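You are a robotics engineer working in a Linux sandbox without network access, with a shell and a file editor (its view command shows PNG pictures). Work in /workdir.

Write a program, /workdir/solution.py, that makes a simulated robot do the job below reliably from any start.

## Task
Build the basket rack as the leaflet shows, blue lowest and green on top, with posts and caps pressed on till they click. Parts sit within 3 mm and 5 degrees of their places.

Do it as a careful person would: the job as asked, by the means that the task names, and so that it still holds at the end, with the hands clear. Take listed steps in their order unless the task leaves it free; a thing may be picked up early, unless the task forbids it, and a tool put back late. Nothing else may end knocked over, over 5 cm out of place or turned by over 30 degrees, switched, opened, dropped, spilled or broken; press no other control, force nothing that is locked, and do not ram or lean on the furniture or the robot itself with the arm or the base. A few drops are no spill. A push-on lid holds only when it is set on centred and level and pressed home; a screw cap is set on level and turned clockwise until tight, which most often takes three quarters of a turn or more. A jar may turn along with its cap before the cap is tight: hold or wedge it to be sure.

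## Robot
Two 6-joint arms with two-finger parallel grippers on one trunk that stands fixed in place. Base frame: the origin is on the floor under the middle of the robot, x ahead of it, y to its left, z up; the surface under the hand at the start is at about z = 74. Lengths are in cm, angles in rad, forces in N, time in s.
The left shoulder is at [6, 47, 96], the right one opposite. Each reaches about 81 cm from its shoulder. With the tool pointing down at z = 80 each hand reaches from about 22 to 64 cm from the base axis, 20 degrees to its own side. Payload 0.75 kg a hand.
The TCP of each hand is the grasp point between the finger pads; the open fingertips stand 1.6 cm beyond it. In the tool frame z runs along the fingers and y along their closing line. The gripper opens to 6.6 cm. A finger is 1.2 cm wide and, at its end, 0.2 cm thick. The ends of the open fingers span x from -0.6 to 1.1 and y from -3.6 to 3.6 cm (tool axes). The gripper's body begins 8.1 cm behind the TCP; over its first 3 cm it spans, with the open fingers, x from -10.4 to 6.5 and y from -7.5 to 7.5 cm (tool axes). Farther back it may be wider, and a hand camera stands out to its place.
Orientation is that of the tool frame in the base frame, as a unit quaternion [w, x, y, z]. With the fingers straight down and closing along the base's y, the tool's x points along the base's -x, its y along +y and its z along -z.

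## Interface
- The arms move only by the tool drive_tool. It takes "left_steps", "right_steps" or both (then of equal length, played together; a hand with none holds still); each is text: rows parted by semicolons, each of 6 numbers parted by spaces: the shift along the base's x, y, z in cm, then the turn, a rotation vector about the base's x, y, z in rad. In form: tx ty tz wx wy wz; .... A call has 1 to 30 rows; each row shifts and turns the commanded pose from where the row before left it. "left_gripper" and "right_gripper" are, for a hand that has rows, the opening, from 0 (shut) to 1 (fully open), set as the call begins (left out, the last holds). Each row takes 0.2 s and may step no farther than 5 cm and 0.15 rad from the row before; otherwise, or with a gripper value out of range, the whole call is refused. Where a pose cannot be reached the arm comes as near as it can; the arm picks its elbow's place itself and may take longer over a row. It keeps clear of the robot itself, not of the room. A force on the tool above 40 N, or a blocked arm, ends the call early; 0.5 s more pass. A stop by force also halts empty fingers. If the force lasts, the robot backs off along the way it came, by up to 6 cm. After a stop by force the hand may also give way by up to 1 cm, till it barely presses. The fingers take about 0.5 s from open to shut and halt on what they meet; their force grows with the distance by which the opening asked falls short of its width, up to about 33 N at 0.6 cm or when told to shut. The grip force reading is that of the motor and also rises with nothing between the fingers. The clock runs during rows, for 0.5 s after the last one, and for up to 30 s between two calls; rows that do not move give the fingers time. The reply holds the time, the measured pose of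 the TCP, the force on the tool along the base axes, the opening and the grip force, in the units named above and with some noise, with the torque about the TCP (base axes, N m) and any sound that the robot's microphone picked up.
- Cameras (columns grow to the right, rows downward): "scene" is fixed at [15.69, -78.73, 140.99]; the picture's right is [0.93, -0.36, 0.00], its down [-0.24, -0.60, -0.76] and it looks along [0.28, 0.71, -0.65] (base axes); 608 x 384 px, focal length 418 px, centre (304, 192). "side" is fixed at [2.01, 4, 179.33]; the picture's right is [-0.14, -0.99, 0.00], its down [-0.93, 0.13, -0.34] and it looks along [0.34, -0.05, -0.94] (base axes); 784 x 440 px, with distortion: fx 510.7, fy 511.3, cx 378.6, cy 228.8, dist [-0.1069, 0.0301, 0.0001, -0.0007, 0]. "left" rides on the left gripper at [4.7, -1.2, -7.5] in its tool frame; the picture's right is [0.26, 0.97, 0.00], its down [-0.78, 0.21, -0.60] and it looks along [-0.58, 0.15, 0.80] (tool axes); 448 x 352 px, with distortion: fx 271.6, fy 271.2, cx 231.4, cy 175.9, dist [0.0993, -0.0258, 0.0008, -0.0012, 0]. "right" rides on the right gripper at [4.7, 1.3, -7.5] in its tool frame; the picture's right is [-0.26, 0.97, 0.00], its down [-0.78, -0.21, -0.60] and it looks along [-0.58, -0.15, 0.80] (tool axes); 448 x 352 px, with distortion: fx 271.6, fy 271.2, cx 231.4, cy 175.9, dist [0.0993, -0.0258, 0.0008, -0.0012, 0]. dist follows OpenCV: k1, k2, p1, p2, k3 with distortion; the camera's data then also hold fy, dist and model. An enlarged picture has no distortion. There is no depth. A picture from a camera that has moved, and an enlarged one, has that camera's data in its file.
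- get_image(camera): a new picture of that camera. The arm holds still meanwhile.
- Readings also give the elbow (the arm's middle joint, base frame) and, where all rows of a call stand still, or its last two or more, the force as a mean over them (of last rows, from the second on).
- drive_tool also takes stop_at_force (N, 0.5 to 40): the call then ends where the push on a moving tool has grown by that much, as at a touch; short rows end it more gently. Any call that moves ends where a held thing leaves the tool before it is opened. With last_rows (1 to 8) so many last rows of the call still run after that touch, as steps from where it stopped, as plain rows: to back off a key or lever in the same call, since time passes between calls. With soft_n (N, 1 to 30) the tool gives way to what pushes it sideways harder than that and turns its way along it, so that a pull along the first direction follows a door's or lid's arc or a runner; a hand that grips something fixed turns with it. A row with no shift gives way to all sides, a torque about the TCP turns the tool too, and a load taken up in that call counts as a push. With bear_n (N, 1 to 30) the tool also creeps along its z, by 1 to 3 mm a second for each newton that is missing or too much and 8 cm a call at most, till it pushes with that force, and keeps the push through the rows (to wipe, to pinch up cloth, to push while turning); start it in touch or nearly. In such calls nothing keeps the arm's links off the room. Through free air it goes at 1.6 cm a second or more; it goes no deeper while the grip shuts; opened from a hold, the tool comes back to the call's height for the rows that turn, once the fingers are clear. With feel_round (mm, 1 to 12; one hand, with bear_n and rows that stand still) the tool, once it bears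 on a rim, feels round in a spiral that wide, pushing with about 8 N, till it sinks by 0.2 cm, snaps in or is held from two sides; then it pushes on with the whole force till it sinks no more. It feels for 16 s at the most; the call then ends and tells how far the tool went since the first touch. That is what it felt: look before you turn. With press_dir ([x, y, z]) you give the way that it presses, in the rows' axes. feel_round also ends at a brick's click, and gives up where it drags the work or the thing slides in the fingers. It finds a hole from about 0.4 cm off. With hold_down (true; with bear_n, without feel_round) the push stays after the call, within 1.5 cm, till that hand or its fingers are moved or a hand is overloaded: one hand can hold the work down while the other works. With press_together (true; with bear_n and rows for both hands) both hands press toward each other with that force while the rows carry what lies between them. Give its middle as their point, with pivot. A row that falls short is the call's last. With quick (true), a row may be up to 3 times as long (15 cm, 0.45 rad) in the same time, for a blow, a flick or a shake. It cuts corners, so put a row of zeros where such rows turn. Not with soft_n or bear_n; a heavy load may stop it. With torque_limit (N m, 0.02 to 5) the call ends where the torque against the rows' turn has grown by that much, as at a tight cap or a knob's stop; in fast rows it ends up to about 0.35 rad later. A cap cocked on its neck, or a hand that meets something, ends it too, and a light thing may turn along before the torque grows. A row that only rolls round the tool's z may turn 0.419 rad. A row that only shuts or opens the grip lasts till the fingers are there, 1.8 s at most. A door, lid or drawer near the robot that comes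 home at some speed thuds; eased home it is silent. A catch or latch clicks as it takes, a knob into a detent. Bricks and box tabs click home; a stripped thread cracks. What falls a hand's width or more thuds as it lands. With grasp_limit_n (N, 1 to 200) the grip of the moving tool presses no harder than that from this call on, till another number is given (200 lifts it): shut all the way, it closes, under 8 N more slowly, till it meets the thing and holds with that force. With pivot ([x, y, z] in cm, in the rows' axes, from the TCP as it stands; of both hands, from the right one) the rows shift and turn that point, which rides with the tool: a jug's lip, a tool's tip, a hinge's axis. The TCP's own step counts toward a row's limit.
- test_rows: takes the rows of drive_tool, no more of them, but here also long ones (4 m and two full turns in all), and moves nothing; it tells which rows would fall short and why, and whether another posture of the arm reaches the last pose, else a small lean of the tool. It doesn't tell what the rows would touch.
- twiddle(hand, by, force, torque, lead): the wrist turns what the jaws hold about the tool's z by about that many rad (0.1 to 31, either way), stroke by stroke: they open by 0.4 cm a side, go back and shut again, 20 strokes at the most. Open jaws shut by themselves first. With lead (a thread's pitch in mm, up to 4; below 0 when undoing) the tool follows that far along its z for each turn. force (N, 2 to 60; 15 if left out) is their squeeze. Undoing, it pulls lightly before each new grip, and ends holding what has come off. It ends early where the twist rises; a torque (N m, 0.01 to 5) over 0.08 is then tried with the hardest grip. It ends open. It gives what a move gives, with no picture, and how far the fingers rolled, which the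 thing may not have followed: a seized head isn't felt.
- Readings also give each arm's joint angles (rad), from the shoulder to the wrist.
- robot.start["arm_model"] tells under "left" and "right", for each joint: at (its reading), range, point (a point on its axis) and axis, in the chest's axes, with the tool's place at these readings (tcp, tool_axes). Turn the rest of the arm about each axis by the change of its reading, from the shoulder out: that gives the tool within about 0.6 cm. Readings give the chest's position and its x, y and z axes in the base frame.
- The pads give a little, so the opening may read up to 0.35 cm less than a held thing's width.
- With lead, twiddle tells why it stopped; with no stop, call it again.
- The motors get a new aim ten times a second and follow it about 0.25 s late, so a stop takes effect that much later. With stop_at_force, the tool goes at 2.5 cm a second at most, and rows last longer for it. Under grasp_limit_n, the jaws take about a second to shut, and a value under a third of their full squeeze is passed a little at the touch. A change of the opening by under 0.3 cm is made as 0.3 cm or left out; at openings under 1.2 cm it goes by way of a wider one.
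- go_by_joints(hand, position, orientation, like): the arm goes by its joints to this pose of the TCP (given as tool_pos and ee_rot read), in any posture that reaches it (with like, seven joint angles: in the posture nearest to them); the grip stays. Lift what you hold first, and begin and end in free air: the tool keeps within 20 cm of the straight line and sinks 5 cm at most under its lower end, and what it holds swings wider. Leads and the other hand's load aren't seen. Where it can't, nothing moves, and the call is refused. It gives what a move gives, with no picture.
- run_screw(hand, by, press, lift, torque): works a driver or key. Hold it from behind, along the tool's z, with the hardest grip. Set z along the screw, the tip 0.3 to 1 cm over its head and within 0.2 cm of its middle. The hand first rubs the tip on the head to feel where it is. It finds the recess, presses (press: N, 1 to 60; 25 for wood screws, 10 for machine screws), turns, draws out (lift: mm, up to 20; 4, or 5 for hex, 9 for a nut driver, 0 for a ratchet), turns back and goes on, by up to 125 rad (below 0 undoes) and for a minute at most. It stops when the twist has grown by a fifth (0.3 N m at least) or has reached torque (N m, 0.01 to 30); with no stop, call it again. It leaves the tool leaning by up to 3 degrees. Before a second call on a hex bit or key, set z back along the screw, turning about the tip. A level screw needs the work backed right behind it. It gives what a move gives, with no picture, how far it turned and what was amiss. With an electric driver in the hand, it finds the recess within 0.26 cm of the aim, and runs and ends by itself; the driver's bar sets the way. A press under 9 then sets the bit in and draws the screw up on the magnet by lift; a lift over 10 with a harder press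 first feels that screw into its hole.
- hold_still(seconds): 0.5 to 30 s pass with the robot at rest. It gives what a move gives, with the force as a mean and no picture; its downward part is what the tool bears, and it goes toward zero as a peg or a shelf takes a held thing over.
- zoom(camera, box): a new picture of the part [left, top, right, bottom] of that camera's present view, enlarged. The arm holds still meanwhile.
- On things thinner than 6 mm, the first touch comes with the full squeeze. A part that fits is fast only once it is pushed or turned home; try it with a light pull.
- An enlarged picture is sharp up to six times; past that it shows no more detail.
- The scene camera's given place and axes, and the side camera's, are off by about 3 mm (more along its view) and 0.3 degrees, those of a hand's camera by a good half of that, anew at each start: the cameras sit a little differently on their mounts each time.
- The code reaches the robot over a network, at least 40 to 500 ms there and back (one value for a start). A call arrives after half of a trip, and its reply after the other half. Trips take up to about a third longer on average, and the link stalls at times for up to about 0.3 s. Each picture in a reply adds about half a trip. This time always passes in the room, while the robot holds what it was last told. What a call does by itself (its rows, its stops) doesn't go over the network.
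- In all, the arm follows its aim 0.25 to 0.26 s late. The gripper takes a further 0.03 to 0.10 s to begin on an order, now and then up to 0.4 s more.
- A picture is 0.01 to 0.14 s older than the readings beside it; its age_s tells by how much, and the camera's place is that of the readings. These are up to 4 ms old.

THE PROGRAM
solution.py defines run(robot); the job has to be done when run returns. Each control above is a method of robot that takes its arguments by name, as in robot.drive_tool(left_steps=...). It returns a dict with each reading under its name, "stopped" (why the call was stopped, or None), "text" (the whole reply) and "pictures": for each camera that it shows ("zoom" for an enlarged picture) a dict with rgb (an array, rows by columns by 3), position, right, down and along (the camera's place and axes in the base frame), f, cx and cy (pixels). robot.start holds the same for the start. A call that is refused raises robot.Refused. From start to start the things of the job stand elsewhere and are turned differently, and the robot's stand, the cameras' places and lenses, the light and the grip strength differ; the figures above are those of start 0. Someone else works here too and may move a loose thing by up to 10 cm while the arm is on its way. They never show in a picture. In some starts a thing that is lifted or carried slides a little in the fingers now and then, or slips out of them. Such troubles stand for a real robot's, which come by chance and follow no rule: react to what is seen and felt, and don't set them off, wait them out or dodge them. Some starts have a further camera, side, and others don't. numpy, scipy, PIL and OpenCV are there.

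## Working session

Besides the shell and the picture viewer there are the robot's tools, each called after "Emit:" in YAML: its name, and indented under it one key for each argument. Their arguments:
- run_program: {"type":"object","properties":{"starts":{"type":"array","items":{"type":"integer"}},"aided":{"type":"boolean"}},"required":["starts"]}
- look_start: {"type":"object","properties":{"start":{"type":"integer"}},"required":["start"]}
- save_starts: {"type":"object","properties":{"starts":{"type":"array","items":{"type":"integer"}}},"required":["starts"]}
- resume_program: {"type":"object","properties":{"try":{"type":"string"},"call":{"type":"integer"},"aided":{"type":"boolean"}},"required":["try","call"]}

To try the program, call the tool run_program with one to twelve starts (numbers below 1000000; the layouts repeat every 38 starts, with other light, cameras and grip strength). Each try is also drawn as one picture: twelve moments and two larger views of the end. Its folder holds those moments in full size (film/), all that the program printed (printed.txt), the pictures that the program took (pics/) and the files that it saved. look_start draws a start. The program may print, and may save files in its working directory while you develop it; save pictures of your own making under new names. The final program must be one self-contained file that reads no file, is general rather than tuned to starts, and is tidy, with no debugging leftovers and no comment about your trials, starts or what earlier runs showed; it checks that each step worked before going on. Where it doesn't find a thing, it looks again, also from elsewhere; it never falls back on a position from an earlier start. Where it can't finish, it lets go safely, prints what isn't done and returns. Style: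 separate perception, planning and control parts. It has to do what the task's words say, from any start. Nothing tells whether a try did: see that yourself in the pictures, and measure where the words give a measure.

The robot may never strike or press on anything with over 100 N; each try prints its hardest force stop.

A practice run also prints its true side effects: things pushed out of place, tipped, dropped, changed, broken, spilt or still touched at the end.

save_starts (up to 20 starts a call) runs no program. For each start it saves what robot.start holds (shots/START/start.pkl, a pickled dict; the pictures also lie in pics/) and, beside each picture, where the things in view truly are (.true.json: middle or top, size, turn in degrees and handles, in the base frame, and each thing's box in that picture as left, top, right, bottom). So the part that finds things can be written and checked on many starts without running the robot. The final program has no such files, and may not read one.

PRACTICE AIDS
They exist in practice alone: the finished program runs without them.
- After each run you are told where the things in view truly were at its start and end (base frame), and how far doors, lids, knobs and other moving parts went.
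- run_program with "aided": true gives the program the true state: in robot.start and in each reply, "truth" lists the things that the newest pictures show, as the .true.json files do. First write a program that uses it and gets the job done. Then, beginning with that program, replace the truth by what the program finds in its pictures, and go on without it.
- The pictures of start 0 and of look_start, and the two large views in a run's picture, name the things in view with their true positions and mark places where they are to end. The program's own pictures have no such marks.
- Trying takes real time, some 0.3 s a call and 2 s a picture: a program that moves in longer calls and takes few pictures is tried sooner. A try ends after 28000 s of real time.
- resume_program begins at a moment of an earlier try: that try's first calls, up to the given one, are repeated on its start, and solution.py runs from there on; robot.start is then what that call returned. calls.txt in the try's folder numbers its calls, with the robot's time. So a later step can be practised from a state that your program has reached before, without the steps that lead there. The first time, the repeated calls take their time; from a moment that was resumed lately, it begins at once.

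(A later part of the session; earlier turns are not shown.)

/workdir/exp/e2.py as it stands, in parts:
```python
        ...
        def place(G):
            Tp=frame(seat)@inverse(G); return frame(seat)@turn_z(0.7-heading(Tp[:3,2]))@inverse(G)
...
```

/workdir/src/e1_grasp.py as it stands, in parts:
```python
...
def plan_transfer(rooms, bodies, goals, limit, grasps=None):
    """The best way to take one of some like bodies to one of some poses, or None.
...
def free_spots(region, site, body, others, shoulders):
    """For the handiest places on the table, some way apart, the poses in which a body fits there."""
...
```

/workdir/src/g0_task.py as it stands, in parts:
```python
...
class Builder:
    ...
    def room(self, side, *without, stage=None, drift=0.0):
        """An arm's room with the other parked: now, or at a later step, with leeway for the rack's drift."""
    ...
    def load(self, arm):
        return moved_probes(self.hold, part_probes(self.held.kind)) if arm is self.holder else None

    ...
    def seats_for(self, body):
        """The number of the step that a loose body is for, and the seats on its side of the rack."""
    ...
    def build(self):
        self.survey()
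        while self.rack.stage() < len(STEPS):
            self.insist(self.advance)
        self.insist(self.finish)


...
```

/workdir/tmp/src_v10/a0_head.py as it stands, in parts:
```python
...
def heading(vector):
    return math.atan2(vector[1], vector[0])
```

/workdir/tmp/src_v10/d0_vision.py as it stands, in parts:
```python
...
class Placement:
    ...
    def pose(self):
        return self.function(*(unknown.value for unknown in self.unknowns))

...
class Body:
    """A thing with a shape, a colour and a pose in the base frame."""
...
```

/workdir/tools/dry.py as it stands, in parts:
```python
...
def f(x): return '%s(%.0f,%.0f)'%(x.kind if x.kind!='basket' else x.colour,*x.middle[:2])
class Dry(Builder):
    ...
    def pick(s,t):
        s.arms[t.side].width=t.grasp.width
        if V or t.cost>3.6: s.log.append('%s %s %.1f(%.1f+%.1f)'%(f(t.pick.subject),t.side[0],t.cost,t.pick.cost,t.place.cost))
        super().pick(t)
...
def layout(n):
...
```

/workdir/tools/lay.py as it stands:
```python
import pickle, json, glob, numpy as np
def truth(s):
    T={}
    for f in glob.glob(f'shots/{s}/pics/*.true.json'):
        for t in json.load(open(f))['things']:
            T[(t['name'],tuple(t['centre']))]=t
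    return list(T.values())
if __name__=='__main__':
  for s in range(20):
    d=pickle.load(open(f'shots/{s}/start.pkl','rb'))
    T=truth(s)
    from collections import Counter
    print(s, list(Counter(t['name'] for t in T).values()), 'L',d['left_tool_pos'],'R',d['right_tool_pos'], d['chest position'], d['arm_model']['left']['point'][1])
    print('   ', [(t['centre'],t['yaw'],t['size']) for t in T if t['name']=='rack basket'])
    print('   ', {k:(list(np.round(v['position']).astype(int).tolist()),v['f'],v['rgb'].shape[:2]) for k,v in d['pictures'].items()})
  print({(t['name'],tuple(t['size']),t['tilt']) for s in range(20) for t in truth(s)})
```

```bash
cd /workdir; cat tools/dry.py; cat /tmp/to.py; cat /tmp/w2.py
```

```text
# dry run of the planning: no physics, no vision.  usage: dry.py [-v] layouts...
exec(open('/workdir/tools/lib.py').read())
from lay import truth
import traceback
V='-v' in sys.argv
class FakeArm(Arm):
    def __init__(s,st,side):
        s.side=side; s.model=ArmModel(side,st); s.read_q=PARKED.copy(); s.opening=6.6; s.clicks=0; s.push=0; s.rows=0; s.width=0
    def reset_aim(s): pass
    def follow(s,path,pace=1.0,rest=0,opening=None,**k):
        for q in path: s.rows+=len(s.rows_between(s.read_q,q,pace)); s.read_q=q
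        if opening is not None: s.opening=opening
    def settle(s,pose,*a): s.nudge(pose)
    def nudge(s,pose,push=0,**k): s.read_q=s.model.true_joints(pose,s.read_q); assert s.read_q is not None
    def press(s,forces,*a,**k): s.clicks+=1; return True
    def grip(s,o,*a,**k): s.opening=o or s.width
def f(x): return '%s(%.0f,%.0f)'%(x.kind if x.kind!='basket' else x.colour,*x.middle[:2])
class Dry(Builder):
    def __init__(s,st,B):
        s.arms={h:FakeArm(st,h) for h in SIDES}; s.B=B; s.log=[]
        s.holder=s.held=s.hold=s.origin=s.resting=None; s.prepared=0; s.fumbled=[]; s.parking={h:parking_posture(a.model,[np.array(p['position']) for c,p in st['pictures'].items() if c not in SIDES]) for h,a in s.arms.items()}
    def setup(s): pass
    def survey(s):
        s.loose=list(s.B); s.region=Region(s.loose)
        s.rack=Rack(choose_site(s.region,[b for b in s.loose if b.colour!='blue'])); s.log.append('site(%.0f,%.0f)'%tuple(s.rack.pose[:2,3]))
    def insist(s,step,*a): return step(*a)
    def mount(s):
        if getattr(s,'rng',None) is None: s.rng=np.random.default_rng(int(abs(s.loose[0].pose[0,3])*1e3))
        s.rack.move(shifted(s.rack.pose,np.r_[s.rng.normal(size=2)*.17,0])@turn_z(s.rng.normal()*.005)); super().mount()
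    def check_around(s): pass
    def check_on(s,*a,**k): pass
    def inspect(s,*a,**k): pass
    def measure_held(s,*a,**k): s.held.set_pose(s.holder.tool@s.hold)
    def pick(s,t):
        s.arms[t.side].width=t.grasp.width
        if V or t.cost>3.6: s.log.append('%s %s %.1f(%.1f+%.1f)'%(f(t.pick.subject),t.side[0],t.cost,t.pick.cost,t.place.cost))
        super().pick(t)
    def set_aside(s,b,*g,**k):
        n=f(b); r=super().set_aside(b,*g,**k); s.log.append('%d%s %s>%s'%(s.rack.stage(),'R' if 'suits' in k else 'G' if 'anywhere' in k else 'L' if k else 'A',n,f(b).split('(')[1][:-1] if r else 'NO')); return r
    def watch(s,*a,**k):
        r=super().watch(*a,**k)
        if not r: s.log.append('NOWATCH')
        return r
def scatter(n):
    rng=np.random.default_rng(n); B=[]
    G=frame((np.clip(rng.normal(0,5),-8,11),rng.uniform(-12,12),0))@turn_z(rng.normal(0,.06))
    def ok(b,reach):
        P=apply(b.pose,part_probes(b.kind)[:,:3]); p=b.middle
        return np.hypot(p[0]-6,abs(p[1])-47)<reach and P[:,0].min()>18.5 and -60<p[1]<55 and min([footprint_gap(o.pose,b) if o.kind=='basket' else o.shape.distance(apply(inverse(o.pose),P)).min() for o in B]+[9])>2.0
    for col,x,y,sd in (('blue',52,0,2),('pink',53,28,3),('green',60,-31,5)):
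        for k in range(9999):
            b=Body('basket',col,G@frame((x+rng.normal()*sd,y+rng.normal()*sd,74))@turn_z(rng.uniform(0,3.14) if col=='green' or rng.random()<.3 else QUARTER+rng.normal()*.15))
            if ok(b,76): B.append(b); break
    for kind,col,side in [('divider','yellow',0),('cup','yellow',1),('cup','yellow',-1)]+[('post','white',s) for s in (1,-1)]*4+[('cap','white',s) for s in (1,-1)]*2:
        for k in range(9999):
            p=np.array([rng.uniform(26,44 if rng.random()<.75 else 68),side*rng.uniform(2,30 if kind=='cap' else 48) if side else rng.uniform(-15,15),74])
            b=Body(kind,col,G@frame(p)@turn_z(rng.uniform(0,6.28))@RESTS[kind][0][0])
            if ok(b,72.5): B.append(b); break
    return B
def layout(n):
    if n>=1000: return scatter(n)
    if n<100 and os.path.exists(f'/workdir/tmp/survey_{n}.pkl'): return [Body(*x) for x in pickle.load(open(f'/workdir/tmp/survey_{n}.pkl','rb'))['B']]
    B=true_bodies(truth(n%100)); rng=np.random.default_rng(n); reg=Region(B)
    for k in range(10000):
        if sum(b.kind=='cap' for b in B)>=4: break
        p=np.array([rng.uniform(21,45),rng.uniform(-45,40),74])
        if reg.depth(p)>1 and min(b.shape.distance(apply(inverse(b.pose),[p+UP*.2])).min() for b in B)>3.2: B.append(Body('cap','white',frame(p)))
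    for b in B: b.set_pose(shifted(b.pose,np.array([.4,0,0]) if n<100 else np.r_[rng.normal(size=2)*.3,0]))
    return B
def from_run(name,k=-1):
    d=pickle.load(open(f'/workdir/runs/{name}/state.pkl','rb')); st=list(d['states'].values())[k]; b=Dry(d['start'],[])
    b.loose=[Body(*x) for x in st['loose']]; b.rack=Rack(st['rack']); b.region=Region(b.loose); b.region.__dict__=st['region']
    for k,c,s in st['seats']: b.rack.add(Body(k,c,s),s)
    for h,a in b.arms.items(): a.model.errors.value[12:]=st['arms'][h]['e'][12:]
    b.survey=lambda:None; b.prepared=st.get('prepared',0)
    return b
if __name__=='__main__':
  st=pickle.load(open('/workdir/shots/0/start.pkl','rb'))
  for n in [int(a) for a in sys.argv[1:] if a!='-v']:
    d=Dry(pickle.load(open(f'/workdir/shots/{n%100%30}/start.pkl','rb')),layout(n)); t0=time.time()
    try: d.build(); r='ok'
    except Exception as e: r='FAIL %r'%e+(traceback.format_exc() if V or not isinstance(e,Setback) else ' in '+'/'.join(x.name for x in traceback.extract_tb(e.__traceback__)[2:]))
    print(n,r,'%.0fs cpu, %.0fs travel'%(time.time()-t0,sum(a.rows for a in d.arms.values())*.2),'; '.join(d.log),flush=True)
exec(open('/workdir/tools/dry.py').read().split("if __name__")[0])
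import signal
n=int(sys.argv[1]); d=Dry(pickle.load(open(f'/workdir/shots/{n%100%30}/start.pkl','rb')),layout(n)); k=[0]
def h(s,fr):
    k[0]+=1; print(n,k[0]*60,'/'.join(x.name for x in traceback.extract_stack(fr)[3:13]),d.log[-2:],flush=True); signal.alarm(60)
signal.signal(signal.SIGALRM,h); signal.alarm(60)
try: d.build(); print(n,'ok')
except Setback as e: print(e)
print('; '.join(d.log))
exec(open('/workdir/tools/dry.py').read().split("if __name__")[0])
n=int(sys.argv[1]); kind=sys.argv[2]
class Stop(Exception): pass
class D(Dry):
    def fetch(s,bodies,goal):
        if bodies[0].kind==kind and bodies[0].middle[1]<0: s.G=bodies[0],goal; raise Stop
        return super().fetch(bodies,goal)
d=D(pickle.load(open(f'/workdir/shots/{n%100%30}/start.pkl','rb')),layout(n))
try: d.build()
except Stop: pass
b,goal=d.G; print(n,'rack',d.rack.pose[:2,3],np.degrees(heading(d.rack.pose[:3,0])),'goal',goal[:3,3],d.parking,[f(x) for x in d.loose])
for side in SIDES:
    room=d.room(side,b); S=[Stance(room,0,kind,p,g) for p in equivalents(kind,goal) for g in grasps_of(kind)]
    S=[s for s in S if s.q is not None]
    for s in S: s.examine()
    print(side,len(S),'opening',sum(s.opening is not None for s in S),'way',sum(s.way is not None for s in S),'lift',sum(s.lift is not None for s in S))
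    for s in sorted(S,key=lambda s:s.cost+s.grasp.cost)[:4]: print('   %.1f+%.1f'%(s.cost,s.grasp.cost),s.grasp.width,s.tool[:3,2].round(1),s.q.round(1),'%.2f'%room.clearance(s.q,s.grasp.width+.7))
print('pick',pick_cost(d.room,b,UTMOST), plan_transfer(d.room,[b],[goal],UTMOST) and 1)
```

```bash
cd /workdir && sed -n 395,622p src/g0_task.py
```

```text
        """Presses the held part on. Once it has clicked it is let go, whatever else happens."""
        arm, body = self.holder, self.held
        try:
            arm.lower(tool, 0.8)
            for _ in range(2):
                if arm.clicks <= heard:
                    arm.press(CLICK_FORCE)
        finally:
            if arm.clicks > heard:
                self.count_in(body, seat)
                self.let_go(stance)
        if arm.clicks <= heard:
            if body in self.rack.seats:
                self.count_out(body)
            raise Setback(f"the {body.kind} hasn't clicked home")

    def count_in(self, body, seat):
        self.loose.remove(body)
        self.rack.add(body, seat)

    def count_out(self, body):
        del self.rack.seats[body]
        self.loose.append(body)

    # ---- Choosing what to do

    def seats_for(self, body):
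        """The number of the step that a loose body is for, and the seats on its side of the rack."""
        vacant = [(stage, seat) for stage, (kind, colour, seats) in enumerate(STEPS)
                  if (kind, colour) == (body.kind, body.colour) for seat in self.rack.vacant(seats)]
        sides = [(self.rack.pose @ seat)[1, 3] > self.rack.pose[1, 3] for _, seat in vacant]
        rank = sum(other.middle[1] < body.middle[1] for other in self.parts(body.kind, body.colour))
        own = [item for item, side in zip(vacant, sides) if side == sorted(sides)[rank]]
        return own[0][0], [seat for stage, seat in own if stage == own[0][0]]

    def grasps(self, kind, far=False):
        """The grasps on a kind of part; those like one that has just failed cost more."""
        return [grasp._replace(cost=grasp.cost + sum(norm(grasp.pose[:3, :3] - failed.pose[:3, :3]) < 0.2
                                                     for failed in self.fumbled))
                for grasp in grasps_of(kind) + far_grasps_of(kind) * far]

    def serves(self, body, pose, limit=HANDY - 1):
        """Whether a body could go straight from a pose to its seat when its turn comes."""
        stage, seats = self.seats_for(body)
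        if stage == self.rack.stage():
            stage, seats = None, [self.rack.farthest(seats)]
        there, goals = Body(body.kind, body.colour, pose), [self.rack.pose @ seat for seat in seats]
        return bool(plan_transfer(lambda side, _: self.room(side, body, stage=stage), [there], goals, limit))

    def shared(self, body, pose):
        """Whether each of the arms could now pick a body up from a pose."""
        there = Body(body.kind, body.colour, pose)
        return all(pick_cost(lambda side, _: self.room(side, body), there, HANDY, [side]) < HANDY for side in SIDES)

    def set_aside(self, body, anywhere=True, leave=False, suits=None):
        """Moves a body to a free spot that serves it, or else anywhere; tells whether it could.

        With leave, its present place has to end up free; suits is another test for the spot.
        """
        suits = suits or self.serves
        others = [other for other in self.scene if leave or other is not body]
        shoulders = [arm.model.shoulder for arm in self.arms.values()]
        spots = list(free_spots(self.region, self.rack.pose, body, others, shoulders))
        grasps = self.grasps(body.kind, far=True)
        fallback = plan_transfer(self.room, [body], sum(spots[:12], []), UTMOST, grasps)
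        if fallback is None:
            return False
        serving = filter(None, ([pose for pose in spot if suits(body, pose)] for spot in spots))
        transfers = (plan_transfer(self.room, [body], poses, fallback.cost + 2.5, grasps) for poses in serving)
        transfer = next(filter(None, transfers), fallback if anywhere else None)
        if transfer:
            self.pick(transfer)
            self.set_down(transfer.place)
        return transfer is not None

    def relay(self, body):
        """Moves a body on by way of a spot that both arms reach; tells whether it could."""
        return self.set_aside(body, anywhere=False, suits=self.shared) and self.set_aside(body)

    def blockers(self, body):
        """The fewest loose bodies that have to go for a hand to get at a body."""
        def opens_way(gone):
            return pick_cost(lambda side, _: self.room(side, body, *gone), body, UTMOST) < UTMOST

        gone = sorted((other for other in self.loose if other is not body),
                      key=lambda other: norm(other.middle - body.middle) - other.shape.radius)[:6]
        if not opens_way(gone):
            return []
        for other in sorted(gone, key=lambda other: -other.shape.radius):
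            rest = [item for item in gone if item is not other]
            gone = rest if opens_way(rest) else gone
        return gone

    def fetch(self, bodies, goal):
        """Picks up one of the bodies in a grasp that suits the goal pose; gives the stance there."""
        def plan(bodies, limit, far=False):
            return plan_transfer(self.room, bodies, [goal], limit, self.grasps(bodies[0].kind, far))

        if not bodies:
            raise Setback("the part is missing")
        for attempt in range(5):
            transfer = plan(bodies, HANDY)
            bodies = sorted(bodies, key=lambda body: 0 if transfer else pick_cost(self.room, body, HANDY))
            if transfer is None and self.set_aside(bodies[0], anywhere=False):
                transfer = plan(bodies[:1], UTMOST)
            transfer = transfer or plan(bodies, UTMOST, far=bodies[0].kind == "basket")
            if transfer:
                self.pick(transfer)
                return transfer.place
            movable = itertools.chain(bodies, itertools.chain.from_iterable(map(self.blockers, bodies)))
            if not (attempt == 0 and self.relay(bodies[0])
                    or any(self.set_aside(body, leave=True) for body in movable)):
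                break
        self.focus = bodies[0].middle
        raise Setback(f"no grasp on the {bodies[0].kind} is in reach")

    def on_site(self, body):
        """Whether a body lies where the blue basket is yet to be set."""
        return (not self.rack.seats and body.colour != "blue"
                and footprint_gap(self.rack.pose, body) < SITE_MARGIN - 0.3)

    def in_the_way(self, body):
        """Whether a body lies on the site, or will never again be as easy to reach."""
        stage = self.rack.stage()
        if self.on_site(body):
            return True
        if body.kind == "basket":
            return False
        later = UTMOST
        for k in range(stage, 1 + max(k for k, step in enumerate(STEPS) if step[0] == body.kind)):
            later = pick_cost(functools.partial(self.room, stage=k + 1, drift=DRIFT), body, later)
            if later < HANDY:
                return False
        return later >= UTMOST or pick_cost(self.room, body, later - 0.5) < later - 0.5

    def make_room(self):
        """Clears the way for the next step, and passes parts across while the rack is still low."""
        pending = list(filter(self.in_the_way, self.loose))
        while moved := next(filter(self.set_aside, pending), None):
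            pending.remove(moved)
        if self.rack.stage() == 1:
            for body in [body for body in self.loose if body.kind in ("cap", "divider", "cup")]:
                if not (self.serves(body, body.pose, HANDY + 1) or self.set_aside(body, anywhere=False)
                        or self.serves(body, body.pose, 2 * HANDY)):
                    self.relay(body)
        self.prepared = self.rack.stage()

    def set_base(self):
        self.make_room()
        if stuck := list(filter(self.on_site, self.loose)):
            self.focus = stuck[0].middle
            self.rack.move(choose_site(self.region, self.loose, stuck))
            raise Setback(f"a {stuck[0].kind} can't be taken off the site")
        blue = self.parts("basket", "blue")
        if not any(norm(difference(pose, self.rack.pose) * ERROR_WEIGHTS) < 1.5
                   for body in blue for pose in equivalents(body.kind, body.pose)):
            self.set_down(self.fetch(blue, self.rack.pose))
        self.rack.move(blue[0].pose)
        self.count_in(blue[0], np.eye(4))

    def mount(self):
        """Puts the next part on the rack; of several seats, the farthest comes first."""
        if self.prepared < self.rack.stage():
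            self.make_room()
        kind, colour, seats = STEPS[self.rack.stage()]
        seat = self.rack.farthest(self.rack.vacant(seats))
        bodies = self.parts(kind, colour)
        meant = [body for body in bodies if any(seat is own for own in self.seats_for(body)[1])]
        there = [body for body in bodies if norm(difference(body.pose, self.rack.pose @ seat)[:3]) < 2]
        self.seat_held(self.fetch(there or meant or bodies, self.rack.pose @ seat), seat)

    def advance(self):
        if self.rack.seats:
            self.mount()
        else:
            self.set_base()

    def finish(self):
        """Inspects the divider and the cups once more; any that has shifted is mounted again."""
        while self.rack.stage() < len(STEPS):
            self.mount()
        for body, seat in list(self.rack.seats.items()):
            if body.kind in ("divider", "cup"):
                self.count_out(body)
                self.inspect(body, seat)
                self.count_in(body, seat)

    def insist(self, step):
        """Does a step; after a setback, takes stock and tries again."""
        self.fumbled, self.origin = [], None
        for attempt in range(ATTEMPTS):
            try:
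                if attempt:
                    self.free_hands()
                    self.take_stock()
                return step()
            except Setback as setback:
                print(f"Setback: {setback}")
                if self.origin:
                    self.fumbled.append(self.origin.grasp)
        raise Setback("too many setbacks")

    def stand_clear(self):
        """Puts down what is held and parks the arms, as far as that can be done."""
        for step in (self.free_hands, *(functools.partial(self.park, arm) for arm in self.arms.values())):
            try:
                step()
            except Setback as setback:
                print(f"Setback: {setback}")

    def build(self):
        self.survey()
        while self.rack.stage() < len(STEPS):
            self.insist(self.advance)
        self.insist(self.finish)


def run(robot):
    builder = Builder(robot)
    try:
        builder.build()
        print("The rack is built.")
    except Setback as setback:
        left = [f"{len(builder.rack.vacant(seats))} x {colour} {kind}" for kind, colour, seats in STEPS
                if builder.rack.vacant(seats)]
        print(f"Given up: {setback}. Not mounted: {', '.join(left)}.")
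    finally:
        builder.stand_clear()
```

```bash
cd /workdir && sed -n 1,324p src/e1_grasp.py
```

```text
# =============================================================================
# Planning: grasps and places
# =============================================================================

# The pose is the tool's in the part's frame. With a skew, the shutting fingers turn or tip the part by so much.
Grasp = collections.namedtuple("Grasp", "pose width cost skew tips", defaults=[0.0, False])
Transfer = collections.namedtuple("Transfer", "cost side grasp pick place")
FINGER_END = np.array([0.25, 0.0, 1.6])
STANDOFF = 6.0
SITE_MARGIN = 1.5


def grasp_pose(end, closing, along):
    """The tool pose with the middle of the fingers' ends at a point."""
    return frame(end, np.column_stack([np.cross(closing, along), closing, along])) @ frame(-FINGER_END)


def round_grasps(height, slant, beyond, cost):
    """Across a post or cap, slanted from its axis, the fingers ending so far beyond that axis.

    The grasp with the camera underneath costs more, since it shows less of the seat.
    """
    along = np.array([math.sin(slant), 0, -math.cos(slant)])
    return [Grasp(grasp_pose(height * UP + beyond * along, sign * Y_AXIS, along), 2.1, cost + extra)
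            for sign, extra in ((-1, 0), (1, 0.6 + 1.2 * slant))]


def wall_grasps(rim, normal, inward, lean, depth, cost, width=0.3):
    """Across a wall, reaching over a point of its rim and leaning along it."""
    along = rotation(lean * normal) @ inward
    end = rim + depth * inward + 0.6 * depth * (along / math.cos(lean) - inward)
    return [Grasp(grasp_pose(end, sign * normal, along), width, cost + 0.8 * lean ** 2) for sign in (-1, 1)]


def tipping_grasps(rim, inward, depth):
    """Across a wall, slanting in over its rim; the shutting fingers tip the part up off the table."""
    return [grasp._replace(skew=sign * skew, tips=True) for skew in (0.3, 0.45, 0.58, 0.7, 0.88)
            for sign, grasp in zip((1, -1), wall_grasps(rim, inward, -UP, 0, depth, 5 + 5 * skew))]


@functools.lru_cache(None)
def grasps_of(kind):
    grasps, leans = [], np.radians([0, -15, 15, -30, 30, -42, 42, -54, 54])
    if kind == "post":
        for slant in np.radians([38, 50, 62, 76, 90, 110, 126, 140]):
            for (height, cost), (below, extra) in itertools.product(
                    ((4.6, 0), (5.6, 0.4), (3.4, 0.5), (1.8, 2.0)), ((0.78, 0), (0.42, 2.0))):
                beyond = (below - 0.5 * abs(math.cos(slant))) / math.sin(slant)
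                grasps += round_grasps(height, slant, beyond, cost + extra + 1.2 * abs(slant - 0.87)
                                       + 3 * max(slant - QUARTER, 0))
        grasps += round_grasps(6.0, 0.0, 1.0, 0.8) + round_grasps(5.6, 0.35, 1.0, 0.5)
    elif kind == "cap":
        for slant in np.radians([0, 14, 28, 38, 45, 52, 70, 90]):
            grasps += round_grasps(1.25, slant, 0.62, 0.5 * slant)
    elif kind == "basket":
        rims = [(np.array([s * 9.41, 0, 4.45]), X_AXIS, 0.2) for s in (-1, 1)]
        rims += [(np.array([x, s * 6.41, 4.45]), Y_AXIS, 0) for s in (-1, 1) for x in (-4.4, 4.4)]
        for (rim, normal, cost), lean in itertools.product(rims, leans):
            grasps += wall_grasps(rim, normal, -UP, lean, 3.0 * math.cos(lean), cost)
    elif kind == "divider":
        for (x, cost), lean in itertools.product(((0, 0), (-2.5, 0.8), (2.5, 0.8), (-4.8, 5), (4.8, 5)), leans):
            grasps += wall_grasps(np.array([x, 0, 3.97]), Y_AXIS, -UP, lean, 2.6 * math.cos(lean), cost)
    else:
        rims = [(np.array([0, -2.4, 4.95]), Y_AXIS, 0)]
        rims += [(np.array([s * 2.66, -0.35, 4.95]), X_AXIS, 0.2) for s in (-1, 1)]
        for (rim, normal, cost), lean in itertools.product(rims, leans[:7]):
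            grasps += wall_grasps(rim, normal, -UP, lean, 2.1 * math.cos(lean) ** 2, cost, 0.25)
        for lean in np.radians(np.arange(-60, 91, 15)):
            along = rotation(lean * X_AXIS) @ -UP
            grasps += [Grasp(grasp_pose((0, -0.35, 3.1) + 0.7 * along, sign * X_AXIS, along), 5.55,
                             0.3 + 0.2 * abs(lean)) for sign in (-1, 1)]
    return [grasp for grasp in grasps if fits_part(kind, grasp.pose, grasp.width + 0.7)]


@functools.lru_cache(None)
def far_grasps_of(kind):
    """Grasps for a part that lies across the arm's way at the end of its reach.

    They are skewed or shallow, or take a post by its peg, under which the fingers have room to lean.
    """
    grasps = [grasp._replace(skew=skew, cost=grasp.cost + 3 + 4 * abs(skew))
              for grasp in grasps_of(kind) if kind != "cap" and 0.4 < abs(grasp.pose[2, 2]) < 0.8
              for skew in (-0.3, 0.3, -0.55, 0.55, -0.8, 0.8)]
    for s in (-1, 1):
        if kind == "divider":
            grasps += tipping_grasps(3.97 * UP, s * Y_AXIS, 1.8)
        elif kind == "basket":
            grasps += tipping_grasps(np.array([s * 9.41, 0, 4.45]), -s * X_AXIS, 2.4)
            for x in (-2.5, 2.5):
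                grasps += tipping_grasps(np.array([x, s * 6.41, 4.45]), -s * Y_AXIS, 2.4)
        elif kind == "cup":
            grasps += tipping_grasps(np.array([s * 2.66, -0.35, 4.95]), -s * X_AXIS, 1.8)
    if kind == "cup":
        grasps += tipping_grasps(np.array([0, -2.4, 4.95]), Y_AXIS, 1.8)
    if kind == "cap":
        for slant, beyond in itertools.product(np.radians([47, 49, 51]), (0.62, 0.35)):
            grasps += round_grasps(1.25, slant, beyond, 6 - 5 * beyond)
    if kind == "post":
        grasps += [Grasp(turn_z(sign * lean) @ grasp.pose, 1.2, 6 + 6 * lean) for sign in (-1, 1)
                   for lean, beyond in ((0.2, 0.4), (0.3, 0.32), (0.37, 0.26))
                   for grasp in round_grasps(7.92, QUARTER, beyond, 0)]
    return grasps


def fits_part(kind, tool, opening):
    """Whether the open hand, placed in a part's frame, stays clear of that part."""
    probes = moved_probes(tool, hand_probes(round(opening, 1)))
    return (SHAPES[kind].distance(probes[:, :3]) - probes[:, 3]).min() > 0.05


def equivalents(kind, pose):
    """The poses in which a part looks the same as in this one."""
    if kind in ("post", "cap"):
        down = -pose[2, :3]
        if abs(down[2]) < 0.7:
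            return [pose @ turn_z(heading(down) + spin) for spin in (0, -0.16, 0.16, -0.33, 0.33)]
        return [pose @ turn_z(spin) for spin in np.arange(24) * math.pi / 12]
    return [pose] if kind == "cup" else [pose, pose @ turn_z(math.pi)]


def discomfort(q):
    """How poorly a posture suits fine work: a straight wrist or elbow, or joints near their ends."""
    excess = np.array([0.6 - q[4], q[4] - 1.8, 1.2 - q[2], abs(q[3]) - 2.0, abs(q[5]) - 2.4])
    return np.maximum(excess, 0) @ (3, 2, 2, 2, 3) + 0.12 * abs(q[3]) + 0.08 * abs(q[5])


class Stance:
    """The hand at a part in one pose, with the opening and the way by which it comes and goes."""

    def __init__(self, room, subject, kind, part_pose, grasp):
        self.room, self.subject, self.kind, self.grasp = room, subject, kind, grasp
        self.part_pose, self.tool = part_pose, part_pose @ grasp.pose
        if grasp.skew:
            pivot, axis = frame(apply(self.tool, FINGER_END - UP)), self.tool[:3, 0] if grasp.tips else UP
            self.tool = pivot @ frame(axes=rotation(grasp.skew * axis)) @ inverse(pivot) @ self.tool
        self.q = room.posture(self.tool) if self.tool[2, 2] < 0.1 else None
        self.cost = np.inf if self.q is None else discomfort(self.q)
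        self.examined = False
        self.opening = self.way = self.lift = None

    def examine(self):
        """Adds what the surroundings cost."""
        if not self.examined:
            self.examined = True
            self.cost += self.choose_opening()
            if self.cost < np.inf:
                self.cost += self.choose_ways() + self.platform_cost()

    def platform_cost(self):
        """The robot takes no aim inside its own platform, and a press needs one well below the hand."""
        hand = apply(self.tool, hand_probes(FULL_OPENING)[:, :3])
        cost = 0.5 * max(4 - PLATFORM.distance(hand).min(), 0)
        if self.kind == "post" and self.part_pose[2, 3] > TABLE + 3:
            cost += 3 * max(-PLATFORM.distance(hand - 4 * UP).min(), 0)
        return cost

    def choose_opening(self):
        best = np.inf
        for spare, cost in ((0.7, 1.2), (1.2, 0.35), (1.8, 0)):
            opening = min(self.grasp.width + spare + 5 * abs(self.grasp.skew), FULL_OPENING)
            probes = moved_probes(self.tool, hand_probes(round(opening, 1)))
            if (probes[:, 2] - probes[:, 3]).min() < TABLE:
                break
            room = self.room.clearance(self.q, opening, enough=0.7, floor=0)
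            if room < 0:
                break
            cost += 2 * (0.7 - room)
            if cost < best and fits_part(self.kind, inverse(self.part_pose) @ self.tool, opening):
                best, self.opening = cost, opening
        return best

    def is_free(self, offset, opening, load=None):
        path = self.room.straight(self.tool, shifted(self.tool, offset), 2.0)
        return path is not None and all(
            self.room.clearance(q, opening, enough=0.7, floor=0) > min(0.2 * k, 0.5)
            and (load is None or self.room.gap(moved_probes(self.room.model.true_tool(q), load), 0) > -0.1)
            for k, q in enumerate(path[1:]))

    def choose_ways(self):
        closing, back = self.tool[:3, 1], -self.tool[:3, 2]
        up = unit(UP - closing * closing[2])
        inward = unit((self.room.model.shoulder - self.tool[:3, 3]) * (1, 1, 0))
        load = moved_probes(inverse(self.grasp.pose), part_probes(self.kind))
        ways = (STANDOFF * way for way in (unit(up + back), back, up))
        self.way = next((way for way in ways if self.is_free(way, self.opening)), None)
        if self.way is None:
            return np.inf
        lifts = (7 * UP, 6 * UP + 2 * inward)
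        self.lift = next((lift for lift in lifts if self.is_free(lift, self.grasp.width, load)), None)
        return np.inf if self.lift is None else float(self.lift is not lifts[0])


def cheapest(stances, limit):
    """The stance that costs least, if less than the limit; examines no more than needed."""
    while stances:
        stance = min(stances, key=lambda item: item.cost)
        if stance.cost >= limit:
            break
        if stance.examined:
            return stance
        stance.examine()
    return None


def plan_transfer(rooms, bodies, goals, limit, grasps=None):
    """The best way to take one of some like bodies to one of some poses, or None.

    rooms(side, body) gives an arm's room without that body.
    """
    kind, options, best = bodies[0].kind, [], None
    for side in SIDES:
        sources = [(room, body, pose) for body in bodies for room in [rooms(side, body)]
                   for pose in equivalents(kind, body.pose)]
        room = rooms(side, bodies[0] if len(bodies) == 1 else None)
        targets = [(room, k, pose) for k, goal in enumerate(goals) for pose in equivalents(kind, goal)]
        for grasp in grasps or grasps_of(kind):
            if grasp.cost >= limit:
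                continue
            picks = [Stance(room, body, kind, pose, grasp) for room, body, pose in sources]
            options.append((grasp.cost + min(pick.cost for pick in picks), side, grasp, picks, targets))
    for bound, side, grasp, picks, targets in sorted(options, key=lambda option: option[0]):
        if bound >= limit:
            break
        pick = cheapest(picks, limit - grasp.cost)
        place = pick and cheapest([Stance(room, k, kind, pose, grasp._replace(skew=0))
                                   for room, k, pose in targets], limit - grasp.cost - pick.cost)
        if place:
            limit = grasp.cost + pick.cost + place.cost
            best = Transfer(limit, side, grasp, pick, place)
    return best


def pick_cost(rooms, body, limit, sides=SIDES):
    """What it costs to pick up a body at best, up to a limit."""
    places = [(room, pose) for side in sides for room in [rooms(side, body)]
              for pose in equivalents(body.kind, body.pose)]
    for grasp in sorted(grasps_of(body.kind) + far_grasps_of(body.kind), key=lambda grasp: grasp.cost):
        if grasp.cost < limit:
            stances = [Stance(room, body, body.kind, pose, grasp) for room, pose in places]
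            stance = cheapest(stances, limit - grasp.cost)
            limit = grasp.cost + stance.cost if stance else limit
    return limit


def footprint_gaps(pose, points):
    """How far points are from the footprint of a basket at a pose, seen from above."""
    return norm(np.maximum(np.abs(apply(inverse(pose), points)[..., :2]) - (10.5, 7.5), 0), axis=-1)


def footprint_gap(pose, body):
    return footprint_gaps(pose, apply(body.pose, part_probes(body.kind)[:, :3])).min()


def choose_site(region, bodies, stuck=()):
    """A pose for the blue basket where both arms can build on it, with little to clear away.

    Bodies that are stuck can't be cleared away.
    """
    bodies = [body for body in bodies if body.colour != "blue"]
    effort = np.array([12.0 if body.kind == "basket" or body in stuck else 1.0 for body in bodies])
    margins = np.array([5.0 if body in stuck else SITE_MARGIN for body in bodies])

    def cost(site):
        x, y, turn = site
        pose = frame((x, y, TABLE)) @ turn_z(QUARTER + turn)
        gaps = np.array([footprint_gap(pose, body) for body in bodies])
        overhang = region.corners[:, 0].min() - apply(pose, SHAPES["basket"].corners)[:, 0].min()
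        return (effort @ (gaps < margins) + 0.25 * (gaps < 5).sum() + 3 * max(overhang, 0)
                + ((x - 36) / 4) ** 2 + (y / 3.5) ** 2 + (turn / 0.35) ** 2)
    x, y, turn = min(itertools.product(np.arange(30, 44, 1.5), np.arange(-6, 6.1, 1.5),
                                       np.linspace(-0.36, 0.36, 5)), key=cost)
    return frame((x, y, TABLE)) @ turn_z(QUARTER + turn)


def free_spots(region, site, body, others, shoulders):
    """For the handiest places on the table, some way apart, the poses in which a body fits there."""
    cell = 0.5
    taken = np.ones((np.ptp(WORK_AREA, axis=0) / cell).astype(int), np.uint8)
    for other in others:
        corners = (apply(other.pose, other.shape.vertices)[:, :2] - WORK_AREA[0]) / cell
        cv2.fillConvexPoly(taken, cv2.convexHull(np.round(corners[:, ::-1]).astype(np.int32)), 0)
    distances = cell * cv2.distanceTransform(taken, cv2.DIST_L2, 5)
    spots = np.array(list(itertools.product(np.arange(24, 68, 1.5), np.arange(-58, 54, 1.5), [TABLE])))
    reach = np.min([norm(spots[:, :2] - shoulder[:2], axis=1) for shoulder in shoulders], 0)
    remote = (0.06 * np.abs(reach - 42) + 0.02 * norm(spots - body.middle, axis=1)
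              + 0.15 * np.maximum(32 - spots[:, 0], 0))
    rest, period = RESTS[body.kind][0]
    turns = [turn_z(yaw) @ rest for yaw in np.linspace(0, period, max(1, round(period / 0.52)), False)]
    costs = []
    for turn in turns:
        outline = np.unique(np.round(apply(turn, part_probes(body.kind)[:, :3]) * (1, 1, 0)), axis=0)
        points = spots[:, None] + outline
        cells = np.clip(np.round((points[..., :2] - WORK_AREA[0]) / cell).astype(int),
                        0, np.array(taken.shape) - 1)
        room = distances[cells[..., 0], cells[..., 1]].min(1)
        aloof = footprint_gaps(site, points).min(1)
        fits = (room > 1.4) & (aloof > 3) & (region.depth(points).min(1) > 0)
        costs.append(np.where(fits, remote + 0.5 * np.maximum(4 - room, 0) + 0.2 * np.maximum(11 - aloof, 0),
                              np.inf))
    costs = np.array(costs)
    while costs.min() < np.inf:
        k = costs.min(0).argmin()
        yield [frame(spots[k]) @ turn for turn, cost in zip(turns, costs[:, k]) if cost < costs.min() + 1]
        costs[:, norm(spots - spots[k], axis=1) < 7] = np.inf


def vantage(room, start, target, distance, steepness):
    """A route to a posture from which the hand's camera sees a point about so steeply, or None."""
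    to_tool = frame(axes=rotation((-0.25, 0, 0))) @ inverse(room.model.mount)
    options = []
    for azimuth, elevation in itertools.product(np.arange(12) * math.pi / 6, (0.35, 0.7, 1.05, 1.35)):
        sight = frame(target) @ turn_z(azimuth) @ turn_y(QUARTER + elevation) @ frame((0, 0, -distance))
        postures = [room.posture(sight @ turn_z(roll) @ to_tool) for roll in np.arange(8) * math.pi / 4]
        postures = [q for q in postures if q is not None]
        if postures:
            line = np.column_stack([np.linspace(sight[:3, 3], target, 12)[:8], np.zeros(8)])
            value = 0.5 * room.gap(line, 5.0) - 2 * abs(math.sin(elevation) - steepness)
            options += [(0.35 * norm(q - start) + 0.3 * discomfort(q) - value, q) for q in postures]
    free = (q for _, q in sorted(options, key=lambda option: option[0])
            if room.clearance(q, FULL_OPENING, enough=4.0) > 3.5)
    routes = (room.route(start, q, FULL_OPENING, thorough=False) for q in itertools.islice(free, 4))
    return next(filter(None, routes), None)
```

```bash
cd /workdir && (timeout 500 python /tmp/to.py 1195 > /tmp/o1195.txt 2>&1 &) ; timeout 500 python /tmp/to.py 1231 > /tmp/o1231.txt 2>&1; sleep 2; cut -c1-900 /tmp/o1195.txt /tmp/o1231.txt; grep -n "^HANDY\|^UTMOST" src/*.py
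```

```text
1195 60 advance/mount/mount/fetch/<lambda>/pick_cost/cheapest/examine/choose_ways/<genexpr> ['2A cap(21,-14)>33,-24', '3A cap(49,10)>42,24']
1195 120 advance/mount/mount/fetch/set_aside/set_aside/<genexpr>/<genexpr>/serves/plan_transfer ['post(26,-33) r 3.7(1.4+0.0)', '3G post(26,-33)>42,-25']
1195 180 advance/mount/mount/fetch/<genexpr>/set_aside/set_aside/<genexpr>/plan_transfer/cheapest ['6G divider(36,-16)>NO', '6R divider(36,-16)>NO']
1195 240 advance/mount/mount/fetch/set_aside/set_aside/<genexpr>/<genexpr>/serves/plan_transfer ['6R divider(36,-16)>NO', '6L divider(36,-16)>38,-31']
1195 300 advance/mount/mount/fetch/<genexpr>/set_aside/set_aside/<genexpr>/<genexpr>/serves ['6L divider(36,-16)>38,-31', '6G divider(38,-31)>NO']
1195 360 advance/mount/mount/fetch/set_aside/set_aside/<genexpr>/<genexpr>/serves/plan_transfer ['6G divider(38,-31)>NO', '6L divider(38,-31)>48,-20']
1195 420 advance/mount/mount/fetch/<genexpr>/set_aside/set_aside/<genexpr>/<genexpr>/serves ['6L divider(38,-31)>48,-20', '6G divider(48,-20)>NO']
1195 480 advance/mount/mount/fetch/set_aside/set_aside/<genexpr>/<genexpr>/serves/plan_transfer ['6G divider(48,-20)>NO', '6L divider(48,-20)>51,-26']
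1231 60 advance/mount/mount/make_room/relay/set_aside/set_aside/<genexpr>/<genexpr>/serves ['1G cup(45,-22)>NO', '1R cup(45,-22)>38,-16']
1231 120 advance/mount/mount/fetch/set_aside/set_aside/<genexpr>/<genexpr>/serves/plan_transfer ['post(45,-55) r 4.3(1.5+0.2)', '3G post(45,-55)>46,-37']
1231 180 advance/mount/mount/fetch/<genexpr>/set_aside/set_aside/<genexpr>/<genexpr>/serves ['7G cup(44,-49)>NO', '7R cup(44,-49)>NO']
1231 240 advance/mount/mount/fetch/set_aside/set_aside/<genexpr>/<genexpr>/serves/plan_transfer ['7R cup(44,-49)>NO', '7L cup(44,-49)>42,-25']
1231 300 advance/mount/mount/fetch/set_aside/set_aside/<genexpr>/<genexpr>/serves/plan_transfer ['7R cup(44,-49)>NO', '7L cup(44,-49)>42,-25']
1231 360 advance/mount/mount/fetch/<genexpr>/set_aside/set_aside/<genexpr>/<genexpr>/serves ['7L cup(44,-49)>42,-25', '7G cup(42,-25)>NO']
1231 420 advance/mount/mount/fetch/set_aside/set_aside/<genexpr>/<genexpr>/serves/plan_transfer ['7G cup(42,-25)>NO', '7L cup(42,-25)>40,-43']
1231 480 advance/mount/mount/fetch/<genexpr>/set_aside/set_aside/<genexpr>/<genexpr>/serves ['7L cup(42,-25)>40,-43', '7G cup(40,-43)>NO']
src/g0_task.py:17:HANDY, UTMOST = 3.6, 18.0      # costs of a transfer that is taken at once, and of one that is still tried
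```

```bash
cd /workdir && cat > /tmp/w3.py <<'E'
exec(open('/workdir/tools/dry.py').read().split("if __name__")[0])
n=int(sys.argv[1]); kind=sys.argv[2]
class Stop(Exception): pass
class D(Dry):
    def set_aside(s,b,*a,**k):
        r=super().set_aside(b,*a,**k)
        if not r and b.kind==kind: s.G=b; raise Stop
        return r
d=D(pickle.load(open(f'/workdir/shots/{n%100%30}/start.pkl','rb')),layout(n))
try: d.build()
except Stop: pass
b=d.G; print(n,'stage',d.rack.stage(),'rack',d.rack.pose[:2,3],np.degrees(heading(d.rack.pose[:3,0])),[f(x) for x in d.loose]); print(d.log)
others=[o for o in d.scene if o is not b]
spots=list(free_spots(d.region,d.rack.pose,b,others,[a.model.shoulder for a in d.arms.values()]))
stage,seats=d.seats_for(b); goals=[d.rack.pose@s for s in seats]
def sv(poses):
    t=plan_transfer(lambda side,_: d.room(side,b,stage=stage),[Body(b.kind,b.colour,p) for p in poses],goals,10); return t and '%s%.1f(%.1f+%.1f)'%(t.side[0],t.cost,t.pick.cost,t.place.cost)
print('here',sv([b.pose]))
for sp in spots:
    t=plan_transfer(d.room,[b],sp,10)
    print(sp[0][:2,3].round(0),len(sp),'move',t and '%s%.1f'%(t.side[0],t.cost),'serve',sv(sp),flush=True)
E
(timeout 500 python /tmp/w3.py 1195 divider > /tmp/o1195.txt 2>&1 &) ; timeout 500 python /tmp/w3.py 1231 cup > /tmp/o1231.txt 2>&1; sleep 45; cut -c1-900 /tmp/o1195.txt /tmp/o1231.txt
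```

```text
1195 stage 1 rack [37.155  0.079] -110.61927506215318 ['pink(45,33)', 'green(59,-32)', 'divider(36,-16)', 'cup(24,28)', 'cup(41,-48)', 'post(24,9)', 'post(32,-41)', 'post(22,39)', 'post(35,-24)', 'post(33,38)', 'post(30,-48)', 'post(32,18)', 'post(26,-33)', 'cap(48,48)', 'cap(50,-20)', 'cap(49,10)', 'cap(21,-14)']
['site(38,0)', '1A cap(30,9)>48,48', '1G divider(36,-16)>NO']
here r5.3(2.9+1.6)
[ 42. -34.] 2 move r0.1 serve r3.2(0.9+1.6)
[ 48. -44.] 3 move r0.1 serve r2.8(0.5+1.6)
[ 44. -26.] 3 move r0.0 serve r3.1(0.8+1.6)
[ 36. -18.] 2 move r0.1 serve r2.9(0.6+1.6)
[ 56. -12.] 6 move r0.9 serve r2.7(0.4+1.6)
[ 36. -30.] 2 move r0.0 serve None
[57. 23.] 2 move None serve l0.6(0.2+0.2)
[ 62. -16.] 2 move r1.5 serve r2.9(0.6+1.6)
[57. 16.] 3 move None serve l0.5(0.1+0.2)
[ 45. -19.] 2 move r0.1 serve r2.7(0.4+1.6)
[57. -4.] 6 move r2.1 serve r3.4(1.0+1.6)
[ 51. -24.] 1 move r0.3 serve None
[ 28. -19.] 3 move r0.1 serve None
[ 56. -46.] 1 move r1.6 serve None
[60.  8.] 2 move None serve l1.3(0.9+0.2)
[63. -8.] 2 move None serve None
[33. 48.] 1 move None serve l0.5(0.0+0.2)
[ 48. -12.] 1 move r0.4 serve None
[50. 17.] 2 move None serve l1.0(0.5+0.2)
[32. 29.] 1 move None serve l0.6(0.1+0.2)
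[27. 22.] 2 move None serve l0.6(0.1+0.2)
[54.  4.] 3 move r2.8 serve l2.9(0.6+1.1)
[50. -4.] 1 move r1.1 serve None
[ 26. -12.] 1 move r0.8 serve None
[27. 40.] 1 move None serve l0.8(0.4+0.2)
[24.  1.] 1 move r3.4 serve None
1231 stage 1 rack [40.609  1.357] -89.89104639094367 ['pink(60,16)', 'green(73,-39)', 'divider(48,-43)', 'cup(44,-49)', 'cup(45,-22)', 'post(44,29)', 'post(50,-34)', 'post(43,20)', 'post(41,-31)', 'post(43,36)', 'post(45,-55)', 'post(48,46)', 'post(35,-35)', 'cap(52,-49)', 'cap(59,-34)', 'cap(51,36)', 'cap(50,-18)']
['site(40,2)', '0A divider(44,-12)>48,-43', '0A cup(49,-3)>44,-49', '0A post(42,12)>48,46', '0A cap(39,-9)>52,-49', '0A cap(47,4)>51,36', '1G cup(45,-22)>NO']
here None
[ 42. -22.] 12 move r0.1 serve None
[ 56. -24.] 12 move r0.2 serve None
[ 60. -18.] 12 move r0.6 serve None
[ 38. -16.] 4 move r0.2 serve None
[ 62. -28.] 12 move r0.3 serve None
[58. 33.] 12 move None serve l0.2(0.0+0.1)
[ 68. -21.] 12 move r1.1 serve None
[ 63. -10.] 12 move r1.3 serve None
[56. 43.] 3 move None serve l0.3(0.1+0.2)
[ 58. -42.] 11 move r0.1 serve None
[ 58. -51.] 10 move r0.1 serve None
[63. -3.] 12 move r1.9 serve None
[ 56. -12.] 12 move r0.6 serve None
[42. 45.] 3 move None serve l0.2(0.1+0.1)
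[56. -4.] 12 move r0.9 serve None
```

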